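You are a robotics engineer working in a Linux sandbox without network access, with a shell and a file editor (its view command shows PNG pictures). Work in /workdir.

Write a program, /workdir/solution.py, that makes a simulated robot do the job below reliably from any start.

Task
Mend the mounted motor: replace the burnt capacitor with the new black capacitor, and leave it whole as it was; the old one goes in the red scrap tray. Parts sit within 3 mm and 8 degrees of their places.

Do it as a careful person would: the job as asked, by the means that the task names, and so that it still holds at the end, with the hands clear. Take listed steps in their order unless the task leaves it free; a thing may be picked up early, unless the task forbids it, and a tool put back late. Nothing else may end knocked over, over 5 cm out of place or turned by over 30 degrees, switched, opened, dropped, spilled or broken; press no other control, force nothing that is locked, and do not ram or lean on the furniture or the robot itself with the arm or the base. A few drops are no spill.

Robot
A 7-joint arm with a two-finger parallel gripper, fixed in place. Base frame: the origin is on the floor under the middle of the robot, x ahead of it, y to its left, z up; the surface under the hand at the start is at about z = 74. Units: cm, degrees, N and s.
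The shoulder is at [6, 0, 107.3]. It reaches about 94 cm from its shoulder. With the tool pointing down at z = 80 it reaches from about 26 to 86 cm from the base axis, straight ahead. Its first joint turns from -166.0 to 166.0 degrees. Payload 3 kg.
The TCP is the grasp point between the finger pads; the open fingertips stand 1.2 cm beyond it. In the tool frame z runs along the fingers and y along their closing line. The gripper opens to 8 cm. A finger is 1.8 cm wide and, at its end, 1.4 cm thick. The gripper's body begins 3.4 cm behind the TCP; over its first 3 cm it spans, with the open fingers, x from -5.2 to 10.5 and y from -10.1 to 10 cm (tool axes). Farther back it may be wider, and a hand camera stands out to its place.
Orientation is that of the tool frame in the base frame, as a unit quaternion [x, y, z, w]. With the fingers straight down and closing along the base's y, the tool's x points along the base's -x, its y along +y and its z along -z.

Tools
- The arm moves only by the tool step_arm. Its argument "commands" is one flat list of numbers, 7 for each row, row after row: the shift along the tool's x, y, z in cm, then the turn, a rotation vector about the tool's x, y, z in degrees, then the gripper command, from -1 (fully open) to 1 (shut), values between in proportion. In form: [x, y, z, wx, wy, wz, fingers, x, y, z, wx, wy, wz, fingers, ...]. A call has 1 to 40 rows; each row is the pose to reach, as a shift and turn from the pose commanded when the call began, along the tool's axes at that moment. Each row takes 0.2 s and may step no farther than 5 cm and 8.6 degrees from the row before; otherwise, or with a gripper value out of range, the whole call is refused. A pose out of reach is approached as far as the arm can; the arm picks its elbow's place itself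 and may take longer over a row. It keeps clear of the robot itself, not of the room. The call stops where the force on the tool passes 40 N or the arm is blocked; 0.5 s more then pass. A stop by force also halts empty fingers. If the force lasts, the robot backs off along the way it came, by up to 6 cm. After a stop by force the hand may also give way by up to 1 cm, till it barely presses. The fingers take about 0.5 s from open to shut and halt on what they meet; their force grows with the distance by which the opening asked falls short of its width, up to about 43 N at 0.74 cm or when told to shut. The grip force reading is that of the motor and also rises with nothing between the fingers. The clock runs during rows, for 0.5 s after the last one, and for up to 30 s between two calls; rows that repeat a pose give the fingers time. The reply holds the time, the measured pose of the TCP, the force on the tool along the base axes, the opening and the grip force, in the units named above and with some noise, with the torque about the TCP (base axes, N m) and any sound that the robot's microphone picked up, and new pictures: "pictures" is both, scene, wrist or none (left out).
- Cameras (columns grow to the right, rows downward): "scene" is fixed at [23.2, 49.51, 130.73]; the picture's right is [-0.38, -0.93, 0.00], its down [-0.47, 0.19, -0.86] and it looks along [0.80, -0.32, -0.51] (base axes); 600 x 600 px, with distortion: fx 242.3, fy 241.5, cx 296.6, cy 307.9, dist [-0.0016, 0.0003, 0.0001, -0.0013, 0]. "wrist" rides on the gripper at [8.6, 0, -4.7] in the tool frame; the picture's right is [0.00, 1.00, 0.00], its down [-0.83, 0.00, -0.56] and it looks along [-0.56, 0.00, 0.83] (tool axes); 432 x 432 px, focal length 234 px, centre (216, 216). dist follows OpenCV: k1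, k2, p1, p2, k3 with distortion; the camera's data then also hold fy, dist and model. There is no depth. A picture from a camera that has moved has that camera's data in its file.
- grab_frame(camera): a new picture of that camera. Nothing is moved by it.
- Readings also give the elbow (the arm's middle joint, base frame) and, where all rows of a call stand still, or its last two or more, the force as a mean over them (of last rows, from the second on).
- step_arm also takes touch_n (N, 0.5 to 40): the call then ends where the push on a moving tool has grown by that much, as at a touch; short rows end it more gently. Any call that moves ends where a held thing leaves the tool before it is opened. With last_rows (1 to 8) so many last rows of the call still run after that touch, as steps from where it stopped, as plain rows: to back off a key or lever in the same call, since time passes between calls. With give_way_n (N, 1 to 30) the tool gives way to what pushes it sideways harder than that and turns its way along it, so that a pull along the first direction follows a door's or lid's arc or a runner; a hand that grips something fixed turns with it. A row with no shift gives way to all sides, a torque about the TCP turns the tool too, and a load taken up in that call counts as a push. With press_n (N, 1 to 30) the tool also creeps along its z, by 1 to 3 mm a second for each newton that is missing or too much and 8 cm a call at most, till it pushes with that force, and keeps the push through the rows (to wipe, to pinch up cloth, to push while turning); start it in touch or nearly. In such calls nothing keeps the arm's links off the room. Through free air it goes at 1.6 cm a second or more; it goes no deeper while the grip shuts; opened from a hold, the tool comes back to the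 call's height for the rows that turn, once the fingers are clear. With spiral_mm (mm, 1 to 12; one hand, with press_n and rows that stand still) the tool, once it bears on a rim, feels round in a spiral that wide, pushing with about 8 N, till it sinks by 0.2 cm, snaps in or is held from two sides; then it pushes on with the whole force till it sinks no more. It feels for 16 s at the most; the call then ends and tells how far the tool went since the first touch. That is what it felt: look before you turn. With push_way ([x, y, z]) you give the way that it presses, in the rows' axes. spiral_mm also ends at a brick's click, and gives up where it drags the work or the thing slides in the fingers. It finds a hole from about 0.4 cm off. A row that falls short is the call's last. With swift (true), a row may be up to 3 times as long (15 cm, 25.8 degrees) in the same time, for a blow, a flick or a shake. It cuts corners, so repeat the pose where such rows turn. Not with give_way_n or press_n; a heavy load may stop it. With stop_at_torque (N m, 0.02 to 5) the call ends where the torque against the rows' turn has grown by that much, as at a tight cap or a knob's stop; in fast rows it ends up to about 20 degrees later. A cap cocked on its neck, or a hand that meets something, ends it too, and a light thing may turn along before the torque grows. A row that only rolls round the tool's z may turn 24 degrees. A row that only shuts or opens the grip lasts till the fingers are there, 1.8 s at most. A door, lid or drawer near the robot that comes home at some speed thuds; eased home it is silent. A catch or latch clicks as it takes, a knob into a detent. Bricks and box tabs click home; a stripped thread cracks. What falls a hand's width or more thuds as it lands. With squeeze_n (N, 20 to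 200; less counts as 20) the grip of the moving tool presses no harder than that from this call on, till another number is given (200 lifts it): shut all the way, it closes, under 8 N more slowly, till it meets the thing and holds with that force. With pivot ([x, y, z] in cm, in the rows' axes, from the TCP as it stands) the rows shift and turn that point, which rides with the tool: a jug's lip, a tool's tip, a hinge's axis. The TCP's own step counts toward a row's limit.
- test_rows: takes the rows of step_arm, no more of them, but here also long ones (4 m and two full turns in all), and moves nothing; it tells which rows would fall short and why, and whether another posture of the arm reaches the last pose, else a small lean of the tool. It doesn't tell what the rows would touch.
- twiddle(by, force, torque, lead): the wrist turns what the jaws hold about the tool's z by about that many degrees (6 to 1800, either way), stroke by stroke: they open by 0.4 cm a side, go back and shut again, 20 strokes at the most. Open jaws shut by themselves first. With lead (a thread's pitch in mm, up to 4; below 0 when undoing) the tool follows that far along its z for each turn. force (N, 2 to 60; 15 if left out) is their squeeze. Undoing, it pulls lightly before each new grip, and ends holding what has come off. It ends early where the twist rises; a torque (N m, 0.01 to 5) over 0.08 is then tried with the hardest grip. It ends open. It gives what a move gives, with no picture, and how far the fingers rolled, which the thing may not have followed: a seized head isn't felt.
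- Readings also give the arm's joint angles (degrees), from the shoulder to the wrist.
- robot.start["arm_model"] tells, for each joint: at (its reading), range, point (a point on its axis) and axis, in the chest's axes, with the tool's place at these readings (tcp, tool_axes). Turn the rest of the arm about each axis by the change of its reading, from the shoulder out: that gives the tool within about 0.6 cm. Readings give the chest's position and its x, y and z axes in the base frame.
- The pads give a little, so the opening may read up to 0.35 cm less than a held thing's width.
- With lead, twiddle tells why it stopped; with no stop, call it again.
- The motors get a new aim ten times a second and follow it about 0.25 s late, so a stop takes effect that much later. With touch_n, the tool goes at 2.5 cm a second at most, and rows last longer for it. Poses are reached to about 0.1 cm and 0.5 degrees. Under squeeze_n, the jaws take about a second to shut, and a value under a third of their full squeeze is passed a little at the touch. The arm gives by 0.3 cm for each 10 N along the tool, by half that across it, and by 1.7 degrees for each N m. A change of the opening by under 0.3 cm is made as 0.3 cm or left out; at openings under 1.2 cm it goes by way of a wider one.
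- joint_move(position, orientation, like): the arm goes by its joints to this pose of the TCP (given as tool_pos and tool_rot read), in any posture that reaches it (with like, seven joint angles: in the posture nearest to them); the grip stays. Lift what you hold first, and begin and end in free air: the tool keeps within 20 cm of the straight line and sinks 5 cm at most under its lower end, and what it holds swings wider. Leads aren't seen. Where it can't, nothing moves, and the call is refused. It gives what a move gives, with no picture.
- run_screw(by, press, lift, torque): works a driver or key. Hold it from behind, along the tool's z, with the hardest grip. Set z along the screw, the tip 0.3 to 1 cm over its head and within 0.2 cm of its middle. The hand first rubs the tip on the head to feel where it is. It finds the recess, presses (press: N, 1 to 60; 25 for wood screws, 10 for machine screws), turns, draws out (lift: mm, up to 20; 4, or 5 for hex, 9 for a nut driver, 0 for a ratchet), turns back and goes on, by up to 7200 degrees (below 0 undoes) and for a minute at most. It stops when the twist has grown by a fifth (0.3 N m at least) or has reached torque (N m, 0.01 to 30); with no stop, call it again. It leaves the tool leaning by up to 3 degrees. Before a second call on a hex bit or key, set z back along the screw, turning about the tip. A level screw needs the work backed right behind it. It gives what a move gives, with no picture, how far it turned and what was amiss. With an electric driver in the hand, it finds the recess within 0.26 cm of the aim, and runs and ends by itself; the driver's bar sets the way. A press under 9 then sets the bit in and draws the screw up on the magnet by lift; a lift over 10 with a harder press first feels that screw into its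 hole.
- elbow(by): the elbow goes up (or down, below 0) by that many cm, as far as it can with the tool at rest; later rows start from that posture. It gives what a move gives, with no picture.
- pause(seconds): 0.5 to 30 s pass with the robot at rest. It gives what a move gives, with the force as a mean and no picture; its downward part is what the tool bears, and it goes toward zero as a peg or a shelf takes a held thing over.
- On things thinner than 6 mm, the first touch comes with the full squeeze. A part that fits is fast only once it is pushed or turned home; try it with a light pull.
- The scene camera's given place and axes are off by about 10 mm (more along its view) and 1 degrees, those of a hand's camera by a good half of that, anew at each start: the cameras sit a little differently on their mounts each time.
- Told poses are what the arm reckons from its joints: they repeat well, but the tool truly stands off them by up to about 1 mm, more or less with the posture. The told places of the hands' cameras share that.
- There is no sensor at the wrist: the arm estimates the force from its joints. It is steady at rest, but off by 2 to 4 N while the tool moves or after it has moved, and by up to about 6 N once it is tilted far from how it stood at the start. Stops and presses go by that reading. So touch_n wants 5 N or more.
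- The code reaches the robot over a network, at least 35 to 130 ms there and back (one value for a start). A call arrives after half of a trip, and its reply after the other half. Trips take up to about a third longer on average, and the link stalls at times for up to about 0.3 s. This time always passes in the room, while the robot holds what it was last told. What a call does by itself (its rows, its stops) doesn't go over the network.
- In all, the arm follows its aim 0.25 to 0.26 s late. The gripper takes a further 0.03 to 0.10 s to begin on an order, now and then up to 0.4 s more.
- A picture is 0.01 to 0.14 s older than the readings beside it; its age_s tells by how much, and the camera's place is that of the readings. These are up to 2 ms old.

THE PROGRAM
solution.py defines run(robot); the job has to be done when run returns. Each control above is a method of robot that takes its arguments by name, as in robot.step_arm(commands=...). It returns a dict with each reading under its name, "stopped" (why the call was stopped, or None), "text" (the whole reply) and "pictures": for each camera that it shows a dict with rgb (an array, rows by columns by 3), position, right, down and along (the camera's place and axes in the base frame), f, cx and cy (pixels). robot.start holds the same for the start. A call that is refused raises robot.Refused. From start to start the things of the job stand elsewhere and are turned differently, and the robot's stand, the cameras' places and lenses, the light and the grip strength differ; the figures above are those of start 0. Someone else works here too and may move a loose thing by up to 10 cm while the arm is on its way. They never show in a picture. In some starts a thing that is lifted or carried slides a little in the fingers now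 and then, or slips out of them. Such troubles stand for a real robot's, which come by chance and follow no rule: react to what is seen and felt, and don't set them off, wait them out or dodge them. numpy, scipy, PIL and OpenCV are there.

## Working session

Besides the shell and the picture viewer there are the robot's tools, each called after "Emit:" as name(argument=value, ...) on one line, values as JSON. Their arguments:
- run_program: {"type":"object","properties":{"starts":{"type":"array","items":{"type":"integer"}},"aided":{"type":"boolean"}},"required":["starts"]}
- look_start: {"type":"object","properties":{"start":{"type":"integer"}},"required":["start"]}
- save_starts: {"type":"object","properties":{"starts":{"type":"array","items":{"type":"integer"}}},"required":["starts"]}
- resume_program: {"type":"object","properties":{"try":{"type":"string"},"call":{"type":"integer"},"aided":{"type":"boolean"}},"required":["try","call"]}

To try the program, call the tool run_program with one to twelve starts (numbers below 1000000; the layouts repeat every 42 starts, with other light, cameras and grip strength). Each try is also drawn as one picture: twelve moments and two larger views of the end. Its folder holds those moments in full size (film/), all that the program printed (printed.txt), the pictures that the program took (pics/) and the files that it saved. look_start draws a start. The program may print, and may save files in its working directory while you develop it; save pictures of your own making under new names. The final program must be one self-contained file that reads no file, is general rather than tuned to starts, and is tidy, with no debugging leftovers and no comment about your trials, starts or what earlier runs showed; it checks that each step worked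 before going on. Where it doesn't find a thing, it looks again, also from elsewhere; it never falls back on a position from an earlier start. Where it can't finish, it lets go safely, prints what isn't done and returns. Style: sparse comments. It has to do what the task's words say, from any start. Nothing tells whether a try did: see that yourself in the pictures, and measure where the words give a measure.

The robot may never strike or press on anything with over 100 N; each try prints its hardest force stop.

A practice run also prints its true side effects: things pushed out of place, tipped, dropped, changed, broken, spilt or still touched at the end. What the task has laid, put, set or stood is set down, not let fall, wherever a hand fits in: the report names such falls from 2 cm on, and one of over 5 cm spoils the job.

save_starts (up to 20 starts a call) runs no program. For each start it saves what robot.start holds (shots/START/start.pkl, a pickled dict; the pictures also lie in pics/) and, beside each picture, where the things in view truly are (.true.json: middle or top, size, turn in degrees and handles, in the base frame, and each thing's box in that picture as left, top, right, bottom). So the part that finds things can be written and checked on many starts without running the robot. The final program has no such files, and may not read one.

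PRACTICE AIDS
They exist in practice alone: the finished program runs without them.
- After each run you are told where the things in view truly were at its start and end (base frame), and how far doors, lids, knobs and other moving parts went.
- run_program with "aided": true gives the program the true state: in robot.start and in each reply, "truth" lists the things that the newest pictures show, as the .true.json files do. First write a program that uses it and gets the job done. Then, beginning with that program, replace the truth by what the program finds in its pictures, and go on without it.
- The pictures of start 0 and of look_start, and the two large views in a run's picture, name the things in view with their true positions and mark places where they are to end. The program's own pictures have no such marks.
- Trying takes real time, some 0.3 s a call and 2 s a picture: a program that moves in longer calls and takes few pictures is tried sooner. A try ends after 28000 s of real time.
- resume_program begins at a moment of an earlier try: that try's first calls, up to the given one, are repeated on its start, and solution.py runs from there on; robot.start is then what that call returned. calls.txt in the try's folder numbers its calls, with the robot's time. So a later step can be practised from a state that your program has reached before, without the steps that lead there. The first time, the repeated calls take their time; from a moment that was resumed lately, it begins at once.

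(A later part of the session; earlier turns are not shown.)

Emit:
run_program(starts=[19,4,11,22,17,6,26,14,10,1], aided=true)

```text
start 19: the program ran to its end; ended at 155 s after 128 calls; force stops 0; side effects: none; picture: runs/013_start19/film.png
truly, at the start (base frame, cm): new black capacitor middle [69.1, 29.0, 75.3], turned 162.0 degrees; grey capacitor cover middle [60.7, 24.0, 77.2], turned -90.0 degrees; scrap tray top [56.5, 40.1, 74.4], turned -71.0 degrees; red scrap tray middle [56.5, 40.1, 75.5], turned -71.0 degrees; green plug middle [54.3, 0.1, 74.6], turned 90.0 degrees
truly, at the end (base frame, cm): grey capacitor cover middle [60.7, 24.0, 77.2], turned -90.0 degrees; burnt capacitor middle [56.2, 39.9, 75.4], turned -70.0 degrees; scrap tray top [56.6, 40.1, 74.4], turned -71.0 degrees; red scrap tray middle [56.6, 40.1, 75.5], turned -71.0 degrees; leaflet middle [89.2, 36.2, 87.3], turned -101.0 degrees; green plug middle [78.1, 0.1, 74.6], turned 90.0 degrees; yellow plug middle [54.3, -8.3, 74.6], turned 90.0 degrees; blue plug middle [54.3, -12.5, 74.6], turned 90.0 degrees

start 4: the program ran to its end; ended at 156 s after 127 calls; force stops 0; side effects: none; picture: runs/013_start4/film.png
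truly, at the start (base frame, cm): new black capacitor middle [73.8, 28.1, 75.2], turned -170.0 degrees; grey capacitor cover middle [65.7, 34.0, 77.2], turned -90.0 degrees; blue plug middle [59.3, -2.5, 74.6], turned 90.0 degrees; yellow plug middle [59.3, 1.7, 74.6], turned 90.0 degrees; brown plug middle [59.3, 5.9, 74.6], turned 90.0 degrees; blue lead middle [71.2, -2.6, 74.3]; green plug middle [59.3, 10.1, 74.6], turned 90.0 degrees; yellow lead middle [71.2, 1.6, 74.3]; brown lead middle [71.2, 5.9, 74.3]
truly, at the end (base frame, cm): grey capacitor cover middle [65.7, 34.0, 77.2], turned -90.0 degrees; burnt capacitor middle [66.0, 46.4, 75.4], turned -105.0 degrees; scrap tray top [66.6, 46.2, 74.4], turned -105.0 degrees; red scrap tray middle [66.6, 46.2, 75.5], turned -105.0 degrees; green lead middle [71.2, 10.1, 74.3]; green plug middle [59.3, 10.1, 74.6], turned 90.0 degrees; leaflet middle [93.4, 48.4, 87.3], turned -80.0 degrees; brown lead middle [71.2, 5.9, 74.3]; brown plug middle [59.3, 5.9, 74.6], turned 90.0 degrees; green plug middle [83.1, 10.1, 74.6], turned 90.0 degrees; yellow plug middle [59.3, 1.7, 74.6], turned 90.0 degrees; yellow lead middle [71.2, 1.6, 74.3]; brown plug middle [83.1, 5.9, 74.6], turned 90.0 degrees; yellow plug middle [83.1, 1.7, 74.6], turned 90.0 degrees; blue plug middle [59.3, -2.5, 74.6], turned 90.0 degrees; blue lead middle [71.2, -2.6, 74.3]

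start 11: the program ran to its end; ended at 147 s after 126 calls; force stops 0; side effects: none; picture: runs/013_start11/film.png
truly, at the start (base frame, cm): new black capacitor middle [55.0, 33.2, 75.2], turned 72.0 degrees; grey capacitor cover middle [60.7, 34.0, 77.2], turned -90.0 degrees; scrap tray top [56.2, 45.6, 74.4], turned -78.0 degrees; green plug middle [54.3, 10.1, 74.6], turned 90.0 degrees; red scrap tray middle [56.2, 45.6, 75.5], turned -78.0 degrees; brown plug middle [54.3, 5.9, 74.6], turned 90.0 degrees; green lead middle [66.2, 10.1, 74.3]; yellow plug middle [54.3, 1.7, 74.6], turned 90.0 degrees
truly, at the end (base frame, cm): grey capacitor cover middle [60.7, 34.0, 77.2], turned -90.0 degrees; burnt capacitor middle [56.0, 45.5, 75.4], turned -77.0 degrees; scrap tray top [56.2, 45.6, 74.4], turned -78.0 degrees; red scrap tray middle [56.2, 45.6, 75.5], turned -78.0 degrees; leaflet middle [84.3, 36.0, 87.3], turned -79.0 degrees; green lead middle [66.2, 10.1, 74.3]; green plug middle [54.3, 10.1, 74.6], turned 90.0 degrees; brown lead middle [66.2, 5.9, 74.3]; brown plug middle [54.3, 5.9, 74.6], turned 90.0 degrees; green plug middle [78.1, 10.1, 74.6], turned 90.0 degrees; yellow plug middle [54.3, 1.7, 74.6], turned 90.0 degrees; yellow lead middle [66.2, 1.6, 74.3]; brown plug middle [78.1, 5.9, 74.6], turned 90.0 degrees; yellow plug middle [78.1, 1.7, 74.6], turned 90.0 degrees; blue lead middle [66.2, -2.5, 74.3]; blue plug middle [54.3, -2.5, 74.6], turned 90.0 degrees

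start 22: the program ran to its end; ended at 167 s after 141 calls; force stops 0; side effects: none; picture: runs/013_start22/film.png
truly, at the start (base frame, cm): new black capacitor middle [41.2, 58.0, 75.0], turned 26.0 degrees; grey capacitor cover middle [33.0, 59.9, 77.2], turned -45.0 degrees; scrap tray top [23.1, 75.9, 74.4], turned -45.0 degrees
truly, at the end (base frame, cm): grey capacitor cover middle [33.0, 59.9, 77.2], turned -45.0 degrees; burnt capacitor middle [22.8, 75.7, 75.4], turned -45.0 degrees; scrap tray top [23.1, 75.9, 74.4], turned -45.0 degrees; red scrap tray middle [23.1, 75.9, 75.5], turned -45.0 degrees; green lead middle [53.8, 46.8, 74.3]; green plug middle [45.4, 38.5, 74.6], turned 135.0 degrees; leaflet middle [48.9, 85.3, 87.3], turned -39.0 degrees; brown lead middle [56.8, 43.9, 74.3]; brown plug middle [48.4, 35.5, 74.6], turned 135.0 degrees; green plug middle [62.2, 55.3, 74.6], turned 135.0 degrees; yellow plug middle [51.3, 32.5, 74.6], turned 135.0 degrees; yellow lead middle [59.8, 40.9, 74.3]; brown plug middle [65.2, 52.3, 74.6], turned 135.0 degrees; blue plug middle [54.3, 29.6, 74.6], turned 135.0 degrees; blue lead middle [62.8, 37.9, 74.3]

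start 17: the program ran to its end; ended at 159 s after 127 calls; force stops 0; side effects: none; picture: runs/013_start17/film.png
truly, at the start (base frame, cm): new black capacitor middle [54.3, -32.4, 75.0], turned 12.0 degrees; grey capacitor cover middle [67.0, -33.0, 77.2], turned -135.0 degrees; scrap tray top [75.2, -21.0, 74.4], turned -110.0 degrees; yellow plug middle [39.6, -51.3, 74.6], turned 45.0 degrees; brown plug middle [42.6, -48.4, 74.6], turned 45.0 degrees; blue plug middle [36.6, -54.3, 74.6], turned 45.0 degrees; green plug middle [45.5, -45.4, 74.6], turned 45.0 degrees
truly, at the end (base frame, cm): grey capacitor cover middle [67.0, -33.0, 77.2], turned -135.0 degrees; burnt capacitor middle [74.4, -20.7, 75.4], turned -109.0 degrees; scrap tray top [75.2, -21.0, 74.4], turned -110.0 degrees; red scrap tray middle [75.2, -21.0, 75.5], turned -110.0 degrees; leaflet middle [85.5, -49.0, 87.3], turned -147.0 degrees; green lead middle [53.9, -53.8, 74.3]; green plug middle [45.5, -45.4, 74.6], turned 45.0 degrees; brown lead middle [50.9, -56.8, 74.3]; brown plug middle [42.6, -48.4, 74.6], turned 45.0 degrees; green plug middle [62.4, -62.2, 74.6], turned 45.0 degrees; yellow plug middle [39.6, -51.3, 74.6], turned 45.0 degrees

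start 6: the program ran to its end; ended at 28 s after 25 calls; force stops 0; side effects: none; picture: runs/013_start6/film.png
truly, at the start (base frame, cm): new black capacitor middle [79.3, 24.5, 75.0], turned 53.0 degrees; grey capacitor cover middle [70.7, 34.0, 77.2], turned -90.0 degrees; scrap tray top [64.7, 48.9, 74.4], turned -71.0 degrees; blue plug middle [64.3, -2.5, 74.6], turned 90.0 degrees; yellow plug middle [64.3, 1.7, 74.6], turned 90.0 degrees; brown plug middle [64.3, 5.9, 74.6], turned 90.0 degrees; green plug middle [64.3, 10.1, 74.6], turned 90.0 degrees
truly, at the end (base frame, cm): new black capacitor middle [79.3, 24.5, 75.0], turned 53.0 degrees; grey capacitor cover middle [70.7, 34.0, 77.2], turned -90.0 degrees; scrap tray top [64.7, 48.9, 74.4], turned -71.0 degrees; green lead middle [76.2, 10.1, 74.3]; green plug middle [88.1, 10.1, 74.6], turned 90.0 degrees; brown lead middle [76.2, 5.9, 74.3]; leaflet middle [99.6, 39.2, 87.3], turned -81.0 degrees; brown plug middle [88.1, 5.9, 74.6], turned 90.0 degrees; green plug middle [64.3, 10.1, 74.6], turned 90.0 degrees; yellow lead middle [76.2, 1.6, 74.3]; brown plug middle [64.3, 5.9, 74.6], turned 90.0 degrees; yellow plug middle [88.1, 1.7, 74.6], turned 90.0 degrees; yellow plug middle [64.3, 1.7, 74.6], turned 90.0 degrees; blue lead middle [76.2, -2.6, 74.3]; blue plug middle [88.1, -2.5, 74.6], turned 90.0 degrees; red scrap tray middle [64.7, 48.9, 75.5], turned -71.0 degrees

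start 26: the program ran to its end; ended at 97 s after 81 calls; force stops 0; side effects: none; picture: runs/013_start26/film.png
truly, at the start (base frame, cm): new black capacitor middle [54.9, 14.9, 75.0], turned -8.0 degrees; grey capacitor cover middle [60.7, 34.0, 77.2], turned -90.0 degrees; scrap tray top [44.0, 38.6, 74.4], turned 143.0 degrees; blue plug middle [54.3, -2.5, 74.6], turned 90.0 degrees; yellow plug middle [54.3, 1.7, 74.6], turned 90.0 degrees; brown plug middle [54.3, 5.9, 74.6], turned 90.0 degrees
truly, at the end (base frame, cm): new black capacitor middle [57.8, 21.5, 76.1], turned 89.0 degrees; grey capacitor cover middle [56.5, 27.9, 76.4], turned 3.0 degrees; burnt capacitor middle [60.6, 34.0, 77.1], turned -90.0 degrees; scrap tray top [44.0, 38.6, 74.4], turned 143.0 degrees; red scrap tray middle [44.0, 38.6, 75.5], turned 143.0 degrees; leaflet middle [87.6, 36.0, 87.3], turned -100.0 degrees; green lead middle [66.2, 10.1, 74.3]; green plug middle [54.3, 10.1, 74.6], turned 90.0 degrees; brown lead middle [66.2, 5.9, 74.3]; brown plug middle [54.3, 5.9, 74.6], turned 90.0 degrees; green plug middle [78.1, 10.1, 74.6], turned 90.0 degrees; yellow plug middle [54.3, 1.7, 74.6], turned 90.0 degrees; yellow lead middle [66.2, 1.6, 74.3]; blue plug middle [54.3, -2.5, 74.6], turned 90.0 degrees; blue lead middle [66.2, -2.5, 74.3]

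start 14: the program ran to its end; ended at 164 s after 141 calls; force stops 0; side effects: none; picture: runs/013_start14/film.png
truly, at the start (base frame, cm): new black capacitor middle [48.1, 40.6, 75.0], turned -60.0 degrees; grey capacitor cover middle [60.7, 39.0, 77.2], turned -90.0 degrees; scrap tray top [76.2, 27.6, 74.4], turned 6.0 degrees; green plug middle [54.3, 15.1, 74.6], turned 90.0 degrees; brown plug middle [54.3, 10.9, 74.6], turned 90.0 degrees; yellow plug middle [54.3, 6.7, 74.6], turned 90.0 degrees; blue plug middle [54.3, 2.5, 74.6], turned 90.0 degrees; green lead middle [66.2, 15.1, 74.3]; brown lead middle [66.2, 10.9, 74.3]; yellow lead middle [66.2, 6.6, 74.3]; blue lead middle [66.2, 2.5, 74.3]; green plug middle [78.1, 15.1, 74.6], turned 90.0 degrees; brown plug middle [78.1, 10.9, 74.6], turned 90.0 degrees; red scrap tray middle [76.2, 27.6, 75.5], turned 6.0 degrees; yellow plug middle [78.1, 6.7, 74.6], turned 90.0 degrees; blue plug middle [78.1, 2.5, 74.6], turned 90.0 degrees
truly, at the end (base frame, cm): new black capacitor middle [44.5, 21.2, 75.0], turned 140.0 degrees; grey capacitor cover middle [49.6, 37.0, 76.3], turned -90.0 degrees; burnt capacitor middle [75.1, 27.9, 75.4], turned -66.0 degrees; scrap tray top [76.2, 27.6, 74.4], turned 6.0 degrees; green plug middle [54.3, 15.1, 74.6], turned 90.0 degrees; brown plug middle [54.3, 10.9, 74.6], turned 90.0 degrees; yellow plug middle [54.3, 6.7, 74.6], turned 90.0 degrees; blue plug middle [54.3, 2.5, 74.6], turned 90.0 degrees; green lead middle [66.2, 15.1, 74.3]; brown lead middle [66.2, 10.9, 74.3]; red scrap tray middle [76.2, 27.6, 75.5], turned 6.0 degrees

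start 10: the program ran to its end; ended at 155 s after 127 calls; force stops 0; side effects: none; picture: runs/013_start10/film.png
truly, at the start (base frame, cm): new black capacitor middle [65.4, 29.3, 75.0], turned 129.0 degrees; grey capacitor cover middle [60.7, 39.0, 77.2], turned -90.0 degrees; scrap tray top [66.2, 52.9, 74.4], turned -122.0 degrees; blue plug middle [54.3, 2.5, 74.6], turned 90.0 degrees; yellow plug middle [54.3, 6.7, 74.6], turned 90.0 degrees; brown plug middle [54.3, 10.9, 74.6], turned 90.0 degrees
truly, at the end (base frame, cm): grey capacitor cover middle [60.7, 39.0, 77.2], turned -90.0 degrees; burnt capacitor middle [66.0, 52.3, 75.4], turned -18.0 degrees; scrap tray top [66.2, 52.9, 74.4], turned -122.0 degrees; red scrap tray middle [66.2, 52.9, 75.5], turned -122.0 degrees; green lead middle [66.2, 15.1, 74.3]; green plug middle [54.3, 15.1, 74.6], turned 90.0 degrees; leaflet middle [89.7, 42.4, 87.3], turned -95.0 degrees; brown lead middle [66.2, 10.9, 74.3]; brown plug middle [54.3, 10.9, 74.6], turned 90.0 degrees; green plug middle [78.1, 15.1, 74.6], turned 90.0 degrees; yellow plug middle [54.3, 6.7, 74.6], turned 90.0 degrees; yellow lead middle [66.2, 6.6, 74.3]; blue lead middle [66.2, 2.4, 74.3]; blue plug middle [54.3, 2.5, 74.6], turned 90.0 degrees

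start 1: the program ran to its end; ended at 149 s after 131 calls; force stops 1, the hardest at 53 N; side effects: none; picture: runs/013_start1/film.png
truly, at the start (base frame, cm): new black capacitor middle [70.0, 9.3, 75.0], turned 58.0 degrees; grey capacitor cover middle [60.7, 29.0, 77.2], turned -90.0 degrees; scrap tray top [47.6, 38.1, 74.4], turned -69.0 degrees; red scrap tray middle [47.6, 38.1, 75.5], turned -69.0 degrees; green plug middle [54.3, 5.1, 74.6], turned 90.0 degrees; brown plug middle [54.3, 0.9, 74.6], turned 90.0 degrees; yellow plug middle [54.3, -3.3, 74.6], turned 90.0 degrees; green lead middle [66.2, 5.1, 74.3]
truly, at the end (base frame, cm): new black capacitor middle [42.6, 12.0, 75.9], turned 90.0 degrees; grey capacitor cover middle [50.2, 15.5, 76.3], turned -75.0 degrees; burnt capacitor middle [47.5, 37.9, 75.4], turned -72.0 degrees; scrap tray top [47.6, 38.2, 74.4], turned -69.0 degrees; green plug middle [54.8, 5.1, 74.6], turned 94.0 degrees; brown plug middle [54.3, 0.9, 74.6], turned 90.0 degrees; yellow plug middle [54.3, -3.3, 74.6], turned 90.0 degrees; blue plug middle [54.3, -7.5, 74.6], turned 90.0 degrees; green lead middle [66.7, 5.6, 74.3]; brown lead middle [66.2, 0.9, 74.3]; red scrap tray middle [47.6, 38.2, 75.5], turned -69.0 degrees; yellow lead middle [66.2, -3.4, 74.3]; blue lead middle [66.2, -7.6, 74.3]; green plug middle [78.5, 5.1, 74.6], turned 85.0 degrees; brown plug middle [78.1, 0.9, 74.6], turned 90.0 degrees; yellow plug middle [78.1, -3.3, 74.6], turned 90.0 degrees
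```

```bash
cd /workdir; for R in $(ls -d runs/013*); do echo $R; grep -v -e '^laid' -e '^hover' -e '^parked' -e '^pull' -e '^tray' -e '^down' $R/log.txt | cut -c1-250; done
```

```text
runs/013_start1
grasp (0, 180, np.float64(5.702621734965924)) [  9.6 -19.9]
in [57.19, 16.5, 77.25] [-1.7, 0.2, 0.1] 3.81 [57.7, 45.5, -35.3, 141.5, -2.9, -32.9, 41.3]  None
elbow [57.72, 16.5, 83.93] [0.5, -0.9, -0.1] 6.0 [13.1, 21.4, 4.4, 128.6, -3.3, 30.3, 19.9]  None
SETBACK plug the part slipped out of the fingers
at [57.66, 16.36, 80.55] [-0.7, -0.8, 0.5] 0.0 [19.8, 25.7, -2.1, 128.5, 2.5, 25.4, 15.5] stopped in row 4: the held thing left th None
0]]
stopped in row 4: the held thing left the tool; the commanded pose is now the measured one
{'new black capacitor': ([57.8, 16.6, 76.1], 93.0, 0), 'grey capacitor cover': ([49.8, 17.0, 76.3], -90.0, 0), 'burnt capacitor': ([47.5, 37.9, 75.4], -72.0, 90)}
SETBACK plug the part slipped out of the fingers
at [60.09, 26.15, 80.5] [-0.8, -0.8, -1.2] 0.0 [25.8, 32.7, 0.0, 115.3, -0.2, 32.2, 25.9] stopped in row 5: the held thing left th None
, [0.0001, 0.0002, 1.0]]
stopped in row 5: the held thing left the tool; the commanded pose is now the measured one
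{'new black capacitor': ([51.6, 27.6, 75.9], -20.0, 180), 'grey capacitor cover': ([49.8, 17.0, 76.3], -90.0, 0), 'burnt capacitor': ([47.5, 37.9, 75.4], -72.0, 90)}
grasp (0, 0, np.float64(1.4500000000000028)) [-9.3 -1.8]
SETBACK plug the arm did not arrive: stopped in row 4: the force on the tool passed its limit at 53 N (the readings are from after the stop); the commanded pose is now the measured one
at [44.03, 12.02, 79.59] [0.2, -2.4, 6.3] 6.0 [-0.1, 32.6, 13.0, 120.2, 4.0, 75.6, 10.9] stopped in row 4: the force on the tool  None
0.0, 1.0]]
stops so far: 1, the hardest at 53 N
stopped in row 4: the force on the tool passed its limit at 53 N (the readings are from after the stop); the commanded pose is now the measured one
{'new black capacitor': ([42.6, 12.0, 75.9], 90.0, 180), 'grey capacitor cover': ([50.2, 15.5, 76.3], -75.0, 0), 'burnt capacitor': ([47.5, 37.9, 75.4], -72.0, 90)}
FAILED gave up
runs/013_start10
grasp (45, 0, np.float64(0.9726276951828629)) [ 5.  -9.4]
in [57.11, 26.52, 77.29] [0.8, -0.1, -0.5] 3.8 [-32.2, 58.5, 58.7, 126.7, -127.4, 53.2, 113.4] stopped in row 12: the force on the tool None
elbow [57.77, 26.45, 84.04] [0.8, -0.2, 0.8] 6.01 [2.4, 28.4, 24.3, 120.0, -19.7, 35.2, 40.5]  None
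plugged [60.77, 39.04, 77.86] [-2.9, -1.6, 3.0] 3.8 [20.5, 47.0, 16.7, 96.0, -19.5, 39.8, 47.0] stopped in row 3: it sank and bears agai snap
covered [60.69, 39.03, 78.08] [2.0, 2.8, 2.3] 5.6 [20.7, 46.6, 16.4, 96.3, -18.6, 39.8, 46.7] stopped in row 3: it sank and bears agai snap
runs/013_start11
grasp (0, 180, np.float64(0.75)) [-5.3 -0.9]
in [57.17, 21.43, 77.29] [-0.1, -0.1, 1.9] 3.81 [62.7, 45.7, -33.9, 138.4, 3.5, -28.2, 40.2] stopped in row 12: the force on the tool None
elbow [57.73, 21.49, 83.97] [-0.9, 0.0, 1.1] 6.02 [29.5, 23.5, -6.7, 124.9, 5.0, 31.9, 19.0]  None
plugged [60.73, 34.05, 77.95] [-0.5, -0.9, 2.3] 3.81 [35.6, 41.8, -4.0, 103.0, 5.6, 36.6, 28.0] stopped in row 3: it sank and bears agai snap
covered [60.68, 34.02, 78.06] [0.5, -1.4, 1.6] 5.6 [34.5, 41.1, -2.7, 104.4, 3.0, 34.5, 29.6] stopped in row 3: it sank and bears agai snap
runs/013_start14
grasp (0, 0, np.float64(2.4058250587241887)) [-13.    1.4]
in [57.1, 26.46, 77.23] [-0.6, 1.2, 1.9] 3.8 [77.3, 53.2, -48.5, 133.4, -19.6, -23.2, 72.1] stopped in row 12: the force on the tool None
elbow [57.72, 26.52, 84.03] [0.2, -0.1, -2.0] 5.99 [19.1, 26.1, 7.9, 120.5, -6.1, 33.8, 31.5]  None
SETBACK plug the part slipped out of the fingers
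at [60.19, 36.55, 80.54] [1.7, 0.8, -1.5] 0.0 [30.8, 39.5, 3.4, 102.8, -3.2, 37.7, 36.3] stopped in row 5: the held thing left th None
.0001, 0.0, 1.0]]
stopped in row 5: the held thing left the tool; the commanded pose is now the measured one
{'new black capacitor': ([55.7, 31.3, 75.0], 6.0, 90), 'grey capacitor cover': ([49.6, 37.0, 76.3], -90.0, 0), 'burnt capacitor': ([75.1, 27.9, 75.4], -66.0, 90)}
grasp (-15, 0, np.float64(1.902617184367771)) [-5.  -8.1]
SETBACK plug the part slipped out of the fingers
at [46.83, 24.55, 84.57] [2.8, 1.7, -0.3] 0.0 [-19.9, 22.1, 46.3, 135.7, -7.0, 38.5, -124.7] stopped in row 9: the held thing left th None
0.0, 1.0]]
stopped in row 9: the held thing left the tool; the commanded pose is now the measured one
{'new black capacitor': ([52.8, 25.0, 75.0], 77.0, 90), 'grey capacitor cover': ([49.6, 37.0, 76.3], -90.0, 0), 'burnt capacitor': ([75.1, 27.9, 75.4], -66.0, 90)}
grasp (0, 180, np.float64(2.3938864561104602)) [ -7.5 -14.1]
SETBACK plug the part slipped out of the fingers
at [43.77, 22.02, 79.62] [1.5, -1.2, -3.5] 0.0 [-6.3, 42.1, 30.1, 111.9, 0.6, 79.1, 25.6] stopped in row 3: the held thing left th None
0]]
stopped in row 3: the held thing left the tool; the commanded pose is now the measured one
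{'new black capacitor': ([44.5, 21.2, 75.0], 140.0, 90), 'grey capacitor cover': ([49.6, 37.0, 76.3], -90.0, 0), 'burnt capacitor': ([75.1, 27.9, 75.4], -66.0, 90)}
FAILED gave up
runs/013_start17
grasp (-15, 180, np.float64(1.2521251346964704)) [-9.1 -8.8]
in [55.73, -39.28, 77.22] [1.3, -1.4, -0.1] 3.81 [-10.4, 50.6, -34.6, 121.4, -30.7, -28.2, 52.3] stopped in row 12: the force on the tool None
elbow [56.0, -39.7, 84.0] [0.0, -1.5, 0.8] 5.99 [-55.1, 34.7, 17.6, 107.3, -15.4, 39.7, 16.3]  None
plugged [66.86, -33.03, 78.13] [3.1, -1.3, -4.3] 3.81 [-39.9, 48.4, 12.8, 92.0, -13.1, 39.8, 23.7] stopped in row 3: it sank and bears agai None
covered [66.95, -33.02, 78.02] [-1.6, 0.7, 1.0] 5.59 [-38.1, 48.9, 11.1, 90.6, -12.4, 41.6, 23.6] stopped in row 3: it sank and bears agai snap
runs/013_start19
grasp (15, 180, np.float64(-0.07688362171694507)) [8.5 5.4]
in [57.14, 11.48, 77.23] [1.3, 1.8, 1.5] 3.81 [90.2, 67.4, -59.2, 131.3, 139.8, 28.3, -73.8] stopped in row 13: the force on the tool None
elbow [57.7, 11.45, 84.02] [-0.3, 0.3, -0.6] 6.0 [38.2, 21.6, -24.3, 131.1, 17.9, 30.1, -0.4]  None
plugged [60.68, 23.98, 77.91] [0.6, -0.8, 1.9] 3.81 [43.6, 37.4, -18.8, 115.6, 22.4, 29.1, 9.0] stopped in row 3: it sank and bears agai snap
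covered [60.61, 23.98, 78.09] [0.5, -0.1, 0.3] 5.61 [41.7, 36.9, -17.2, 115.4, 20.4, 30.0, 10.1] stopped in row 3: it sank and bears agai snap
runs/013_start22
grasp (-15, 0, np.float64(1.3628878071255146)) [ 4.3 -7.5]
in [39.3, 48.56, 77.29] [2.0, -0.4, 2.7] 3.8 [87.2, 47.2, -33.4, 131.9, -16.3, -31.2, 42.5] stopped in row 13: the force on the tool None
elbow [39.72, 48.93, 84.01] [-1.3, 0.0, 0.3] 6.0 [38.9, 28.6, 16.5, 117.6, -14.0, 35.2, 20.1]  None
SETBACK plug the part slipped out of the fingers
at [39.62, 49.05, 80.5] [0.0, 0.1, 0.7] 0.0 [41.7, 32.8, 13.5, 116.7, -13.3, 31.7, 19.2] stopped in row 4: the held thing left th None
0]]
stopped in row 4: the held thing left the tool; the commanded pose is now the measured one
{'new black capacitor': ([39.6, 48.9, 76.1], 136.0, 0), 'grey capacitor cover': ([26.6, 50.7, 76.3], -45.0, 0), 'burnt capacitor': ([22.8, 75.7, 75.4], -45.0, 90)}
plugged [33.05, 59.87, 77.86] [0.2, 0.9, -0.2] 3.8 [52.7, 44.3, 13.8, 100.2, -15.8, 37.7, 30.6] stopped in row 3: it sank and bears agai snap
covered [33.09, 59.88, 78.02] [-1.3, -1.4, 3.4] 5.6 [52.9, 44.0, 13.6, 100.6, -16.5, 37.1, 31.5] stopped in row 3: it sank and bears agai snap
runs/013_start26
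grasp (0, 0, np.float64(11.94041837996277)) [ -5.9 -19.5]
in [57.05, 21.51, 77.22] [2.1, -1.0, 1.8] 3.78 [78.0, 58.7, -56.2, 135.6, -32.2, -31.4, 84.3] stopped in row 11: the force on the tool None
elbow [57.78, 21.51, 83.99] [1.0, 0.2, -0.1] 6.01 [2.5, 24.8, 19.4, 124.6, -14.8, 32.7, 32.8]  None
SETBACK uncover the part slipped out of the fingers
at [60.72, 33.98, 83.01] [-0.4, -0.3, 0.3] 4.45 [15.2, 37.0, 17.8, 105.1, -16.6, 40.6, 42.3] stopped in row 4: the held thing left th None
0]]
stopped in row 4: the held thing left the tool; the commanded pose is now the measured one
{'new black capacitor': ([57.7, 21.5, 76.1], 90.0, 0), 'grey capacitor cover': ([60.7, 34.0, 77.3], -90.0, 0)}
SETBACK uncover the part slipped out of the fingers
at [55.19, 28.05, 82.99] [-0.7, -0.2, 0.1] 0.0 [11.4, 26.5, 17.5, 123.6, -14.4, 31.3, 39.5] stopped in row 4: the held thing left th None
0.0, 1.0]]
stopped in row 4: the held thing left the tool; the commanded pose is now the measured one
{'new black capacitor': ([57.8, 21.5, 76.1], 89.0, 0), 'grey capacitor cover': ([57.4, 28.1, 76.4], 12.0, 100), 'burnt capacitor': ([60.6, 33.9, 77.1], -90.0, 4)}
SETBACK uncover the fingers closed to 3.82 cm instead of 5.6 cm
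at [60.74, 33.93, 78.13] [0.6, -0.3, -0.3] 3.82 [17.8, 42.4, 14.6, 103.7, -16.9, 36.2, 42.5]  None
0]]
{'new black capacitor': ([57.8, 21.5, 76.1], 89.0, 0), 'grey capacitor cover': ([56.5, 27.9, 76.4], 3.0, 99), 'burnt capacitor': ([60.6, 34.0, 77.1], -90.0, 3)}
FAILED gave up
runs/013_start4
grasp (-25, 180, np.float64(0.3485615541072491)) [ 8.  -5.5]
in [62.09, 21.5, 77.26] [1.3, -2.7, 4.1] 3.8 [72.3, 55.7, -41.1, 110.3, 133.2, 4.8, -78.9] stopped in row 11: the force on the tool None
elbow [62.76, 21.49, 83.96] [1.6, -1.0, 0.7] 6.01 [35.5, 30.1, -14.9, 114.8, 12.5, 36.2, 12.4]  None
plugged [65.72, 34.0, 77.88] [0.7, -0.9, 0.1] 3.8 [38.4, 48.0, -9.9, 92.3, 11.2, 40.5, 23.1] stopped in row 3: it sank and bears agai snap
covered [65.67, 33.97, 78.0] [2.8, -0.1, 1.5] 5.61 [37.3, 47.3, -8.4, 93.4, 8.8, 39.0, 24.4] stopped in row 3: it sank and bears agai snap
runs/013_start6
grasp (15, 180, np.float64(0.7551243321942421)) [ 8.9 -9.8]
SETBACK stand the arm did not arrive: None
at [79.44, 24.19, 82.49] [1.0, -1.2, 2.1] 5.59 [12.5, 80.7, 11.2, 22.4, 0.9, 86.4, 52.3]  None
0]]
{'new black capacitor': ([79.3, 24.5, 75.0], 53.0, 90), 'grey capacitor cover': ([70.7, 34.0, 77.2], -90.0, 0)}
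SETBACK stand the arm did not arrive: None
at [79.59, 24.21, 88.56] [0.6, -0.3, 0.0] 5.59 [12.2, 74.6, 11.4, 24.9, 0.8, 89.8, 52.8]  None
0]]
FAILED the arm did not arrive: None
```

```bash
cd /workdir && ls -la . src tmp runs | head -120 && cat src/a_geom.py src/c_arm.py
```

```text
.:
total 56
drwxr-xr-x  8 agent agent 4096 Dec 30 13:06 .
drwxr-xr-x 22 root  root  4096 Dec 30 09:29 ..
-rw-r--r--  1 agent agent 1477 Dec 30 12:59 geo.py
-rw-r--r--  1 agent agent 2054 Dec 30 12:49 lib0.py
-rw-r--r--  1 agent agent 1091 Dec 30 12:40 mont.py
drwxr-xr-x  2 agent agent 4096 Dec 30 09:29 pics
drwxr-xr-x 23 agent agent 4096 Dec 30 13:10 runs
drwxr-xr-x 34 agent agent 4096 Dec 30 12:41 shots
-rw-r--r--  1 agent agent 6764 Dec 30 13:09 solution.py
drwxr-xr-x  2 agent agent 4096 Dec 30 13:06 src
drwxr-xr-x  3 agent agent 4096 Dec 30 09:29 start0
drwxr-xr-x  2 agent agent 4096 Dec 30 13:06 tmp
-rw-r--r--  1 agent agent  232 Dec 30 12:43 up.py

runs:
total 92
drwxr-xr-x 23 agent agent 4096 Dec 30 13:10 .
drwxr-xr-x  8 agent agent 4096 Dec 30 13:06 ..
drwxr-xr-x  3 agent agent 4096 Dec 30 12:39 002_start1
drwxr-xr-x  4 agent agent 4096 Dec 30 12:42 004_start0
drwxr-xr-x  4 agent agent 4096 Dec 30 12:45 005_start0
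drwxr-xr-x  4 agent agent 4096 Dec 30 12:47 006_start0
drwxr-xr-x  4 agent agent 4096 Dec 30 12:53 007_start0
drwxr-xr-x  4 agent agent 4096 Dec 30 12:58 008_start0
drwxr-xr-x  4 agent agent 4096 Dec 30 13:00 009_start0
drwxr-xr-x  4 agent agent 4096 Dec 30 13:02 010_start0
drwxr-xr-x  4 agent agent 4096 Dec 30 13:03 011_start0
drwxr-xr-x  4 agent agent 4096 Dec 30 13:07 012_start19
drwxr-xr-x  4 agent agent 4096 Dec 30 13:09 012_start8
drwxr-xr-x  4 agent agent 4096 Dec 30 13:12 013_start1
drwxr-xr-x  4 agent agent 4096 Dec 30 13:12 013_start10
drwxr-xr-x  4 agent agent 4096 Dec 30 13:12 013_start11
drwxr-xr-x  4 agent agent 4096 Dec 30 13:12 013_start14
drwxr-xr-x  4 agent agent 4096 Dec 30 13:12 013_start17
drwxr-xr-x  4 agent agent 4096 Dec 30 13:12 013_start19
drwxr-xr-x  4 agent agent 4096 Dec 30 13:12 013_start22
drwxr-xr-x  4 agent agent 4096 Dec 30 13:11 013_start26
drwxr-xr-x  4 agent agent 4096 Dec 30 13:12 013_start4
drwxr-xr-x  4 agent agent 4096 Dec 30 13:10 013_start6

src:
total 16
drwxr-xr-x 2 agent agent 4096 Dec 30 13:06 .
drwxr-xr-x 8 agent agent 4096 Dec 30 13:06 ..
-rw-r--r-- 1 agent agent 1903 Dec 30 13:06 a_geom.py
-rw-r--r-- 1 agent agent 3278 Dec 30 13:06 c_arm.py

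tmp:
total 11276
drwxr-xr-x 2 agent agent    4096 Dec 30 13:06 .
drwxr-xr-x 8 agent agent    4096 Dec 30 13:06 ..
-rw-r--r-- 1 agent agent    1109 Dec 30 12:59 ba0.py
-rw-r--r-- 1 agent agent     184 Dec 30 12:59 c0.npy
-rw-r--r-- 1 agent agent    6764 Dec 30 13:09 collect.py
-rw-r--r-- 1 agent agent 3324060 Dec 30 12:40 m1.png
-rw-r--r-- 1 agent agent 2126267 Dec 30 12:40 m2.png
-rw-r--r-- 1 agent agent 3135719 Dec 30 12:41 m3.png
-rw-r--r-- 1 agent agent     806 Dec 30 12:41 m3.py
-rw-r--r-- 1 agent agent    1215 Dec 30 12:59 ortho.py
-rw-r--r-- 1 agent agent     682 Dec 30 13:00 t2.py
-rw-r--r-- 1 agent agent 2913881 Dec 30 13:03 v.png
import cv2
import numpy as np
from numpy.linalg import inv, norm
from scipy.optimize import least_squares
from scipy.spatial.transform import Rotation

TABLE_Z = 74.0
SHOULDER = np.array([6.0, 0.0])
DOWN = np.diag([-1.0, 1.0, -1.0, 1.0])
LENS = np.array([8.6, 0.0, -4.7])
SIGHT = np.array([-0.56, 0.0, 0.83])


def pose(x=0.0, y=0.0, z=0.0, yaw=0.0, pitch=0.0, roll=0.0):
    T = np.eye(4)
    T[:3, :3] = Rotation.from_euler("ZYX", [yaw, pitch, roll], degrees=True).as_matrix()
    T[:3, 3] = x, y, z
    return T


def hand(*args, **kwargs):
    """A tool pose: fingers down, and with a positive pitch the camera's side raised."""
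    return pose(*args, **kwargs) @ DOWN


def angles(T):
    return Rotation.from_matrix(T[:3, :3]).as_euler("ZYX", degrees=True)


def apply(T, points):
    return np.asarray(points, float) @ T[:3, :3].T + T[:3, 3]


def raised(T, height):
    return pose(z=height) @ T


def gap(A, B):
    """Distance and angle between two poses."""
    turn = Rotation.from_matrix(A[:3, :3].T @ B[:3, :3]).magnitude()
    return norm(A[:3, 3] - B[:3, 3]), np.degrees(turn)


def bearing(T):
    x, y = T[:2, 3] - SHOULDER
    return np.degrees(np.arctan2(y, x))


def grid(*axes):
    return np.stack(np.meshgrid(*axes, indexing="ij"), -1).reshape(-1, len(axes))


def shell(low, high, spacing):
    """Points on the surface of a box."""
    points = grid(*[np.linspace(a, b, int(np.ceil((b - a) / spacing)) + 1) for a, b in zip(low, high)])
    return points[(np.isclose(points, low) | np.isclose(points, high)).any(1)]


def box(T, low, high):
    """A box as the pose of its middle and its half sizes."""
    low, high = np.array(low, float), np.array(high, float)
    return T @ pose(*(low + high) / 2), (high - low) / 2


def box_distance(points, T, half):
    out = np.abs(apply(inv(T), points)) - half
    return norm(np.maximum(out, 0), axis=-1) + np.minimum(out.max(-1), 0)
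class Setback(Exception):
    """A step went wrong and may be tried again."""


def wrist_angles(T):
    """Yaw, pitch and roll of the tool, the yaw unwrapped to the range of the last joint."""
    yaw, pitch, roll = angles(T @ DOWN)
    middle = bearing(T) + 45
    return np.array([middle + (yaw - middle + 180) % 360 - 180, pitch, roll])


def between(A, B, step, turn=7.5):
    """The poses on the way from A to B."""
    a, b = np.r_[A[:3, 3], wrist_angles(A)], np.r_[B[:3, 3], wrist_angles(B)]
    sweep = np.hypot(abs(b[3] - a[3]) + abs(b[5] - a[5]), b[4] - a[4])
    count = int(np.ceil(max(norm(b[:3] - a[:3]) / step, sweep / turn, 1)))
    return [hand(*(a + (b - a) * k / count)) for k in range(1, count + 1)]


def row(start, T, fingers):
    step = inv(start) @ T
    return [*step[:3, 3], *Rotation.from_matrix(step[:3, :3]).as_rotvec(degrees=True), fingers]


class Arm:
    def __init__(self, robot):
        self.robot = robot
        self.fingers = -1.0
        self.held = None
        self.read(robot.start)

    def read(self, reply):
        self.reply = reply
        self.pose = pose(*reply["tool_pos"])
        self.pose[:3, :3] = Rotation.from_quat(reply["tool_rot"]).as_matrix()
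        self.width = reply["gripper_width"]

    def send(self, rows, **options):
        self.read(self.robot.step_arm(commands=[float(v) for r in rows for v in r], **options))
        if self.held and ("left" in (self.reply["stopped"] or "") or self.width < self.held - 0.6):
            self.held = None
            raise Setback("the part slipped out of the fingers")
        return self.reply["stopped"]

    def follow(self, poses, **options):
        """Runs through the poses; returns why the arm stopped early, if it did."""
        while poses:
            count = 1
            while count < min(len(poses), 40) and gap(self.pose, poses[count])[1] < 165:
                count += 1
            stopped = self.send([row(self.pose, T, self.fingers) for T in poses[:count]], **options)
            if stopped:
                return stopped
            poses = poses[count:]
        return None

    def move(self, *stations, step=4.0):
        poses = []
        for A, B in zip((self.pose,) + stations, stations):
            poses += between(A, B, step) + [B]
        stopped = self.follow(poses)
        if stopped or gap(self.pose, stations[-1])[0] > 1.0:
            raise Setback(f"the arm did not arrive: {stopped}")

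    def settle(self, T):
        for _ in range(3):
            far, turn = gap(self.pose, T)
            if far < 0.06 and turn < 0.3:
                break
            self.follow(between(self.pose, T, 1.0) + [T])

    def feel(self, T, force=7.0, step=0.4):
        """Moves slowly towards T; tells whether something was touched on the way."""
        return bool(self.follow(between(self.pose, T, step, 2.0), touch_n=force))

    def open(self, width=8.0):
        self.held = None
        self.fingers = 1 - width / 4
        self.send([[0] * 6 + [self.fingers]] * 2)

    def shut(self, width):
        self.fingers = 1.0
        self.send([[0] * 6 + [1.0]] * 3)
        if abs(self.width - width + 0.1) > 0.4:
            raise Setback(f"the fingers closed to {self.width} cm instead of {width} cm")
        self.held = self.width
```

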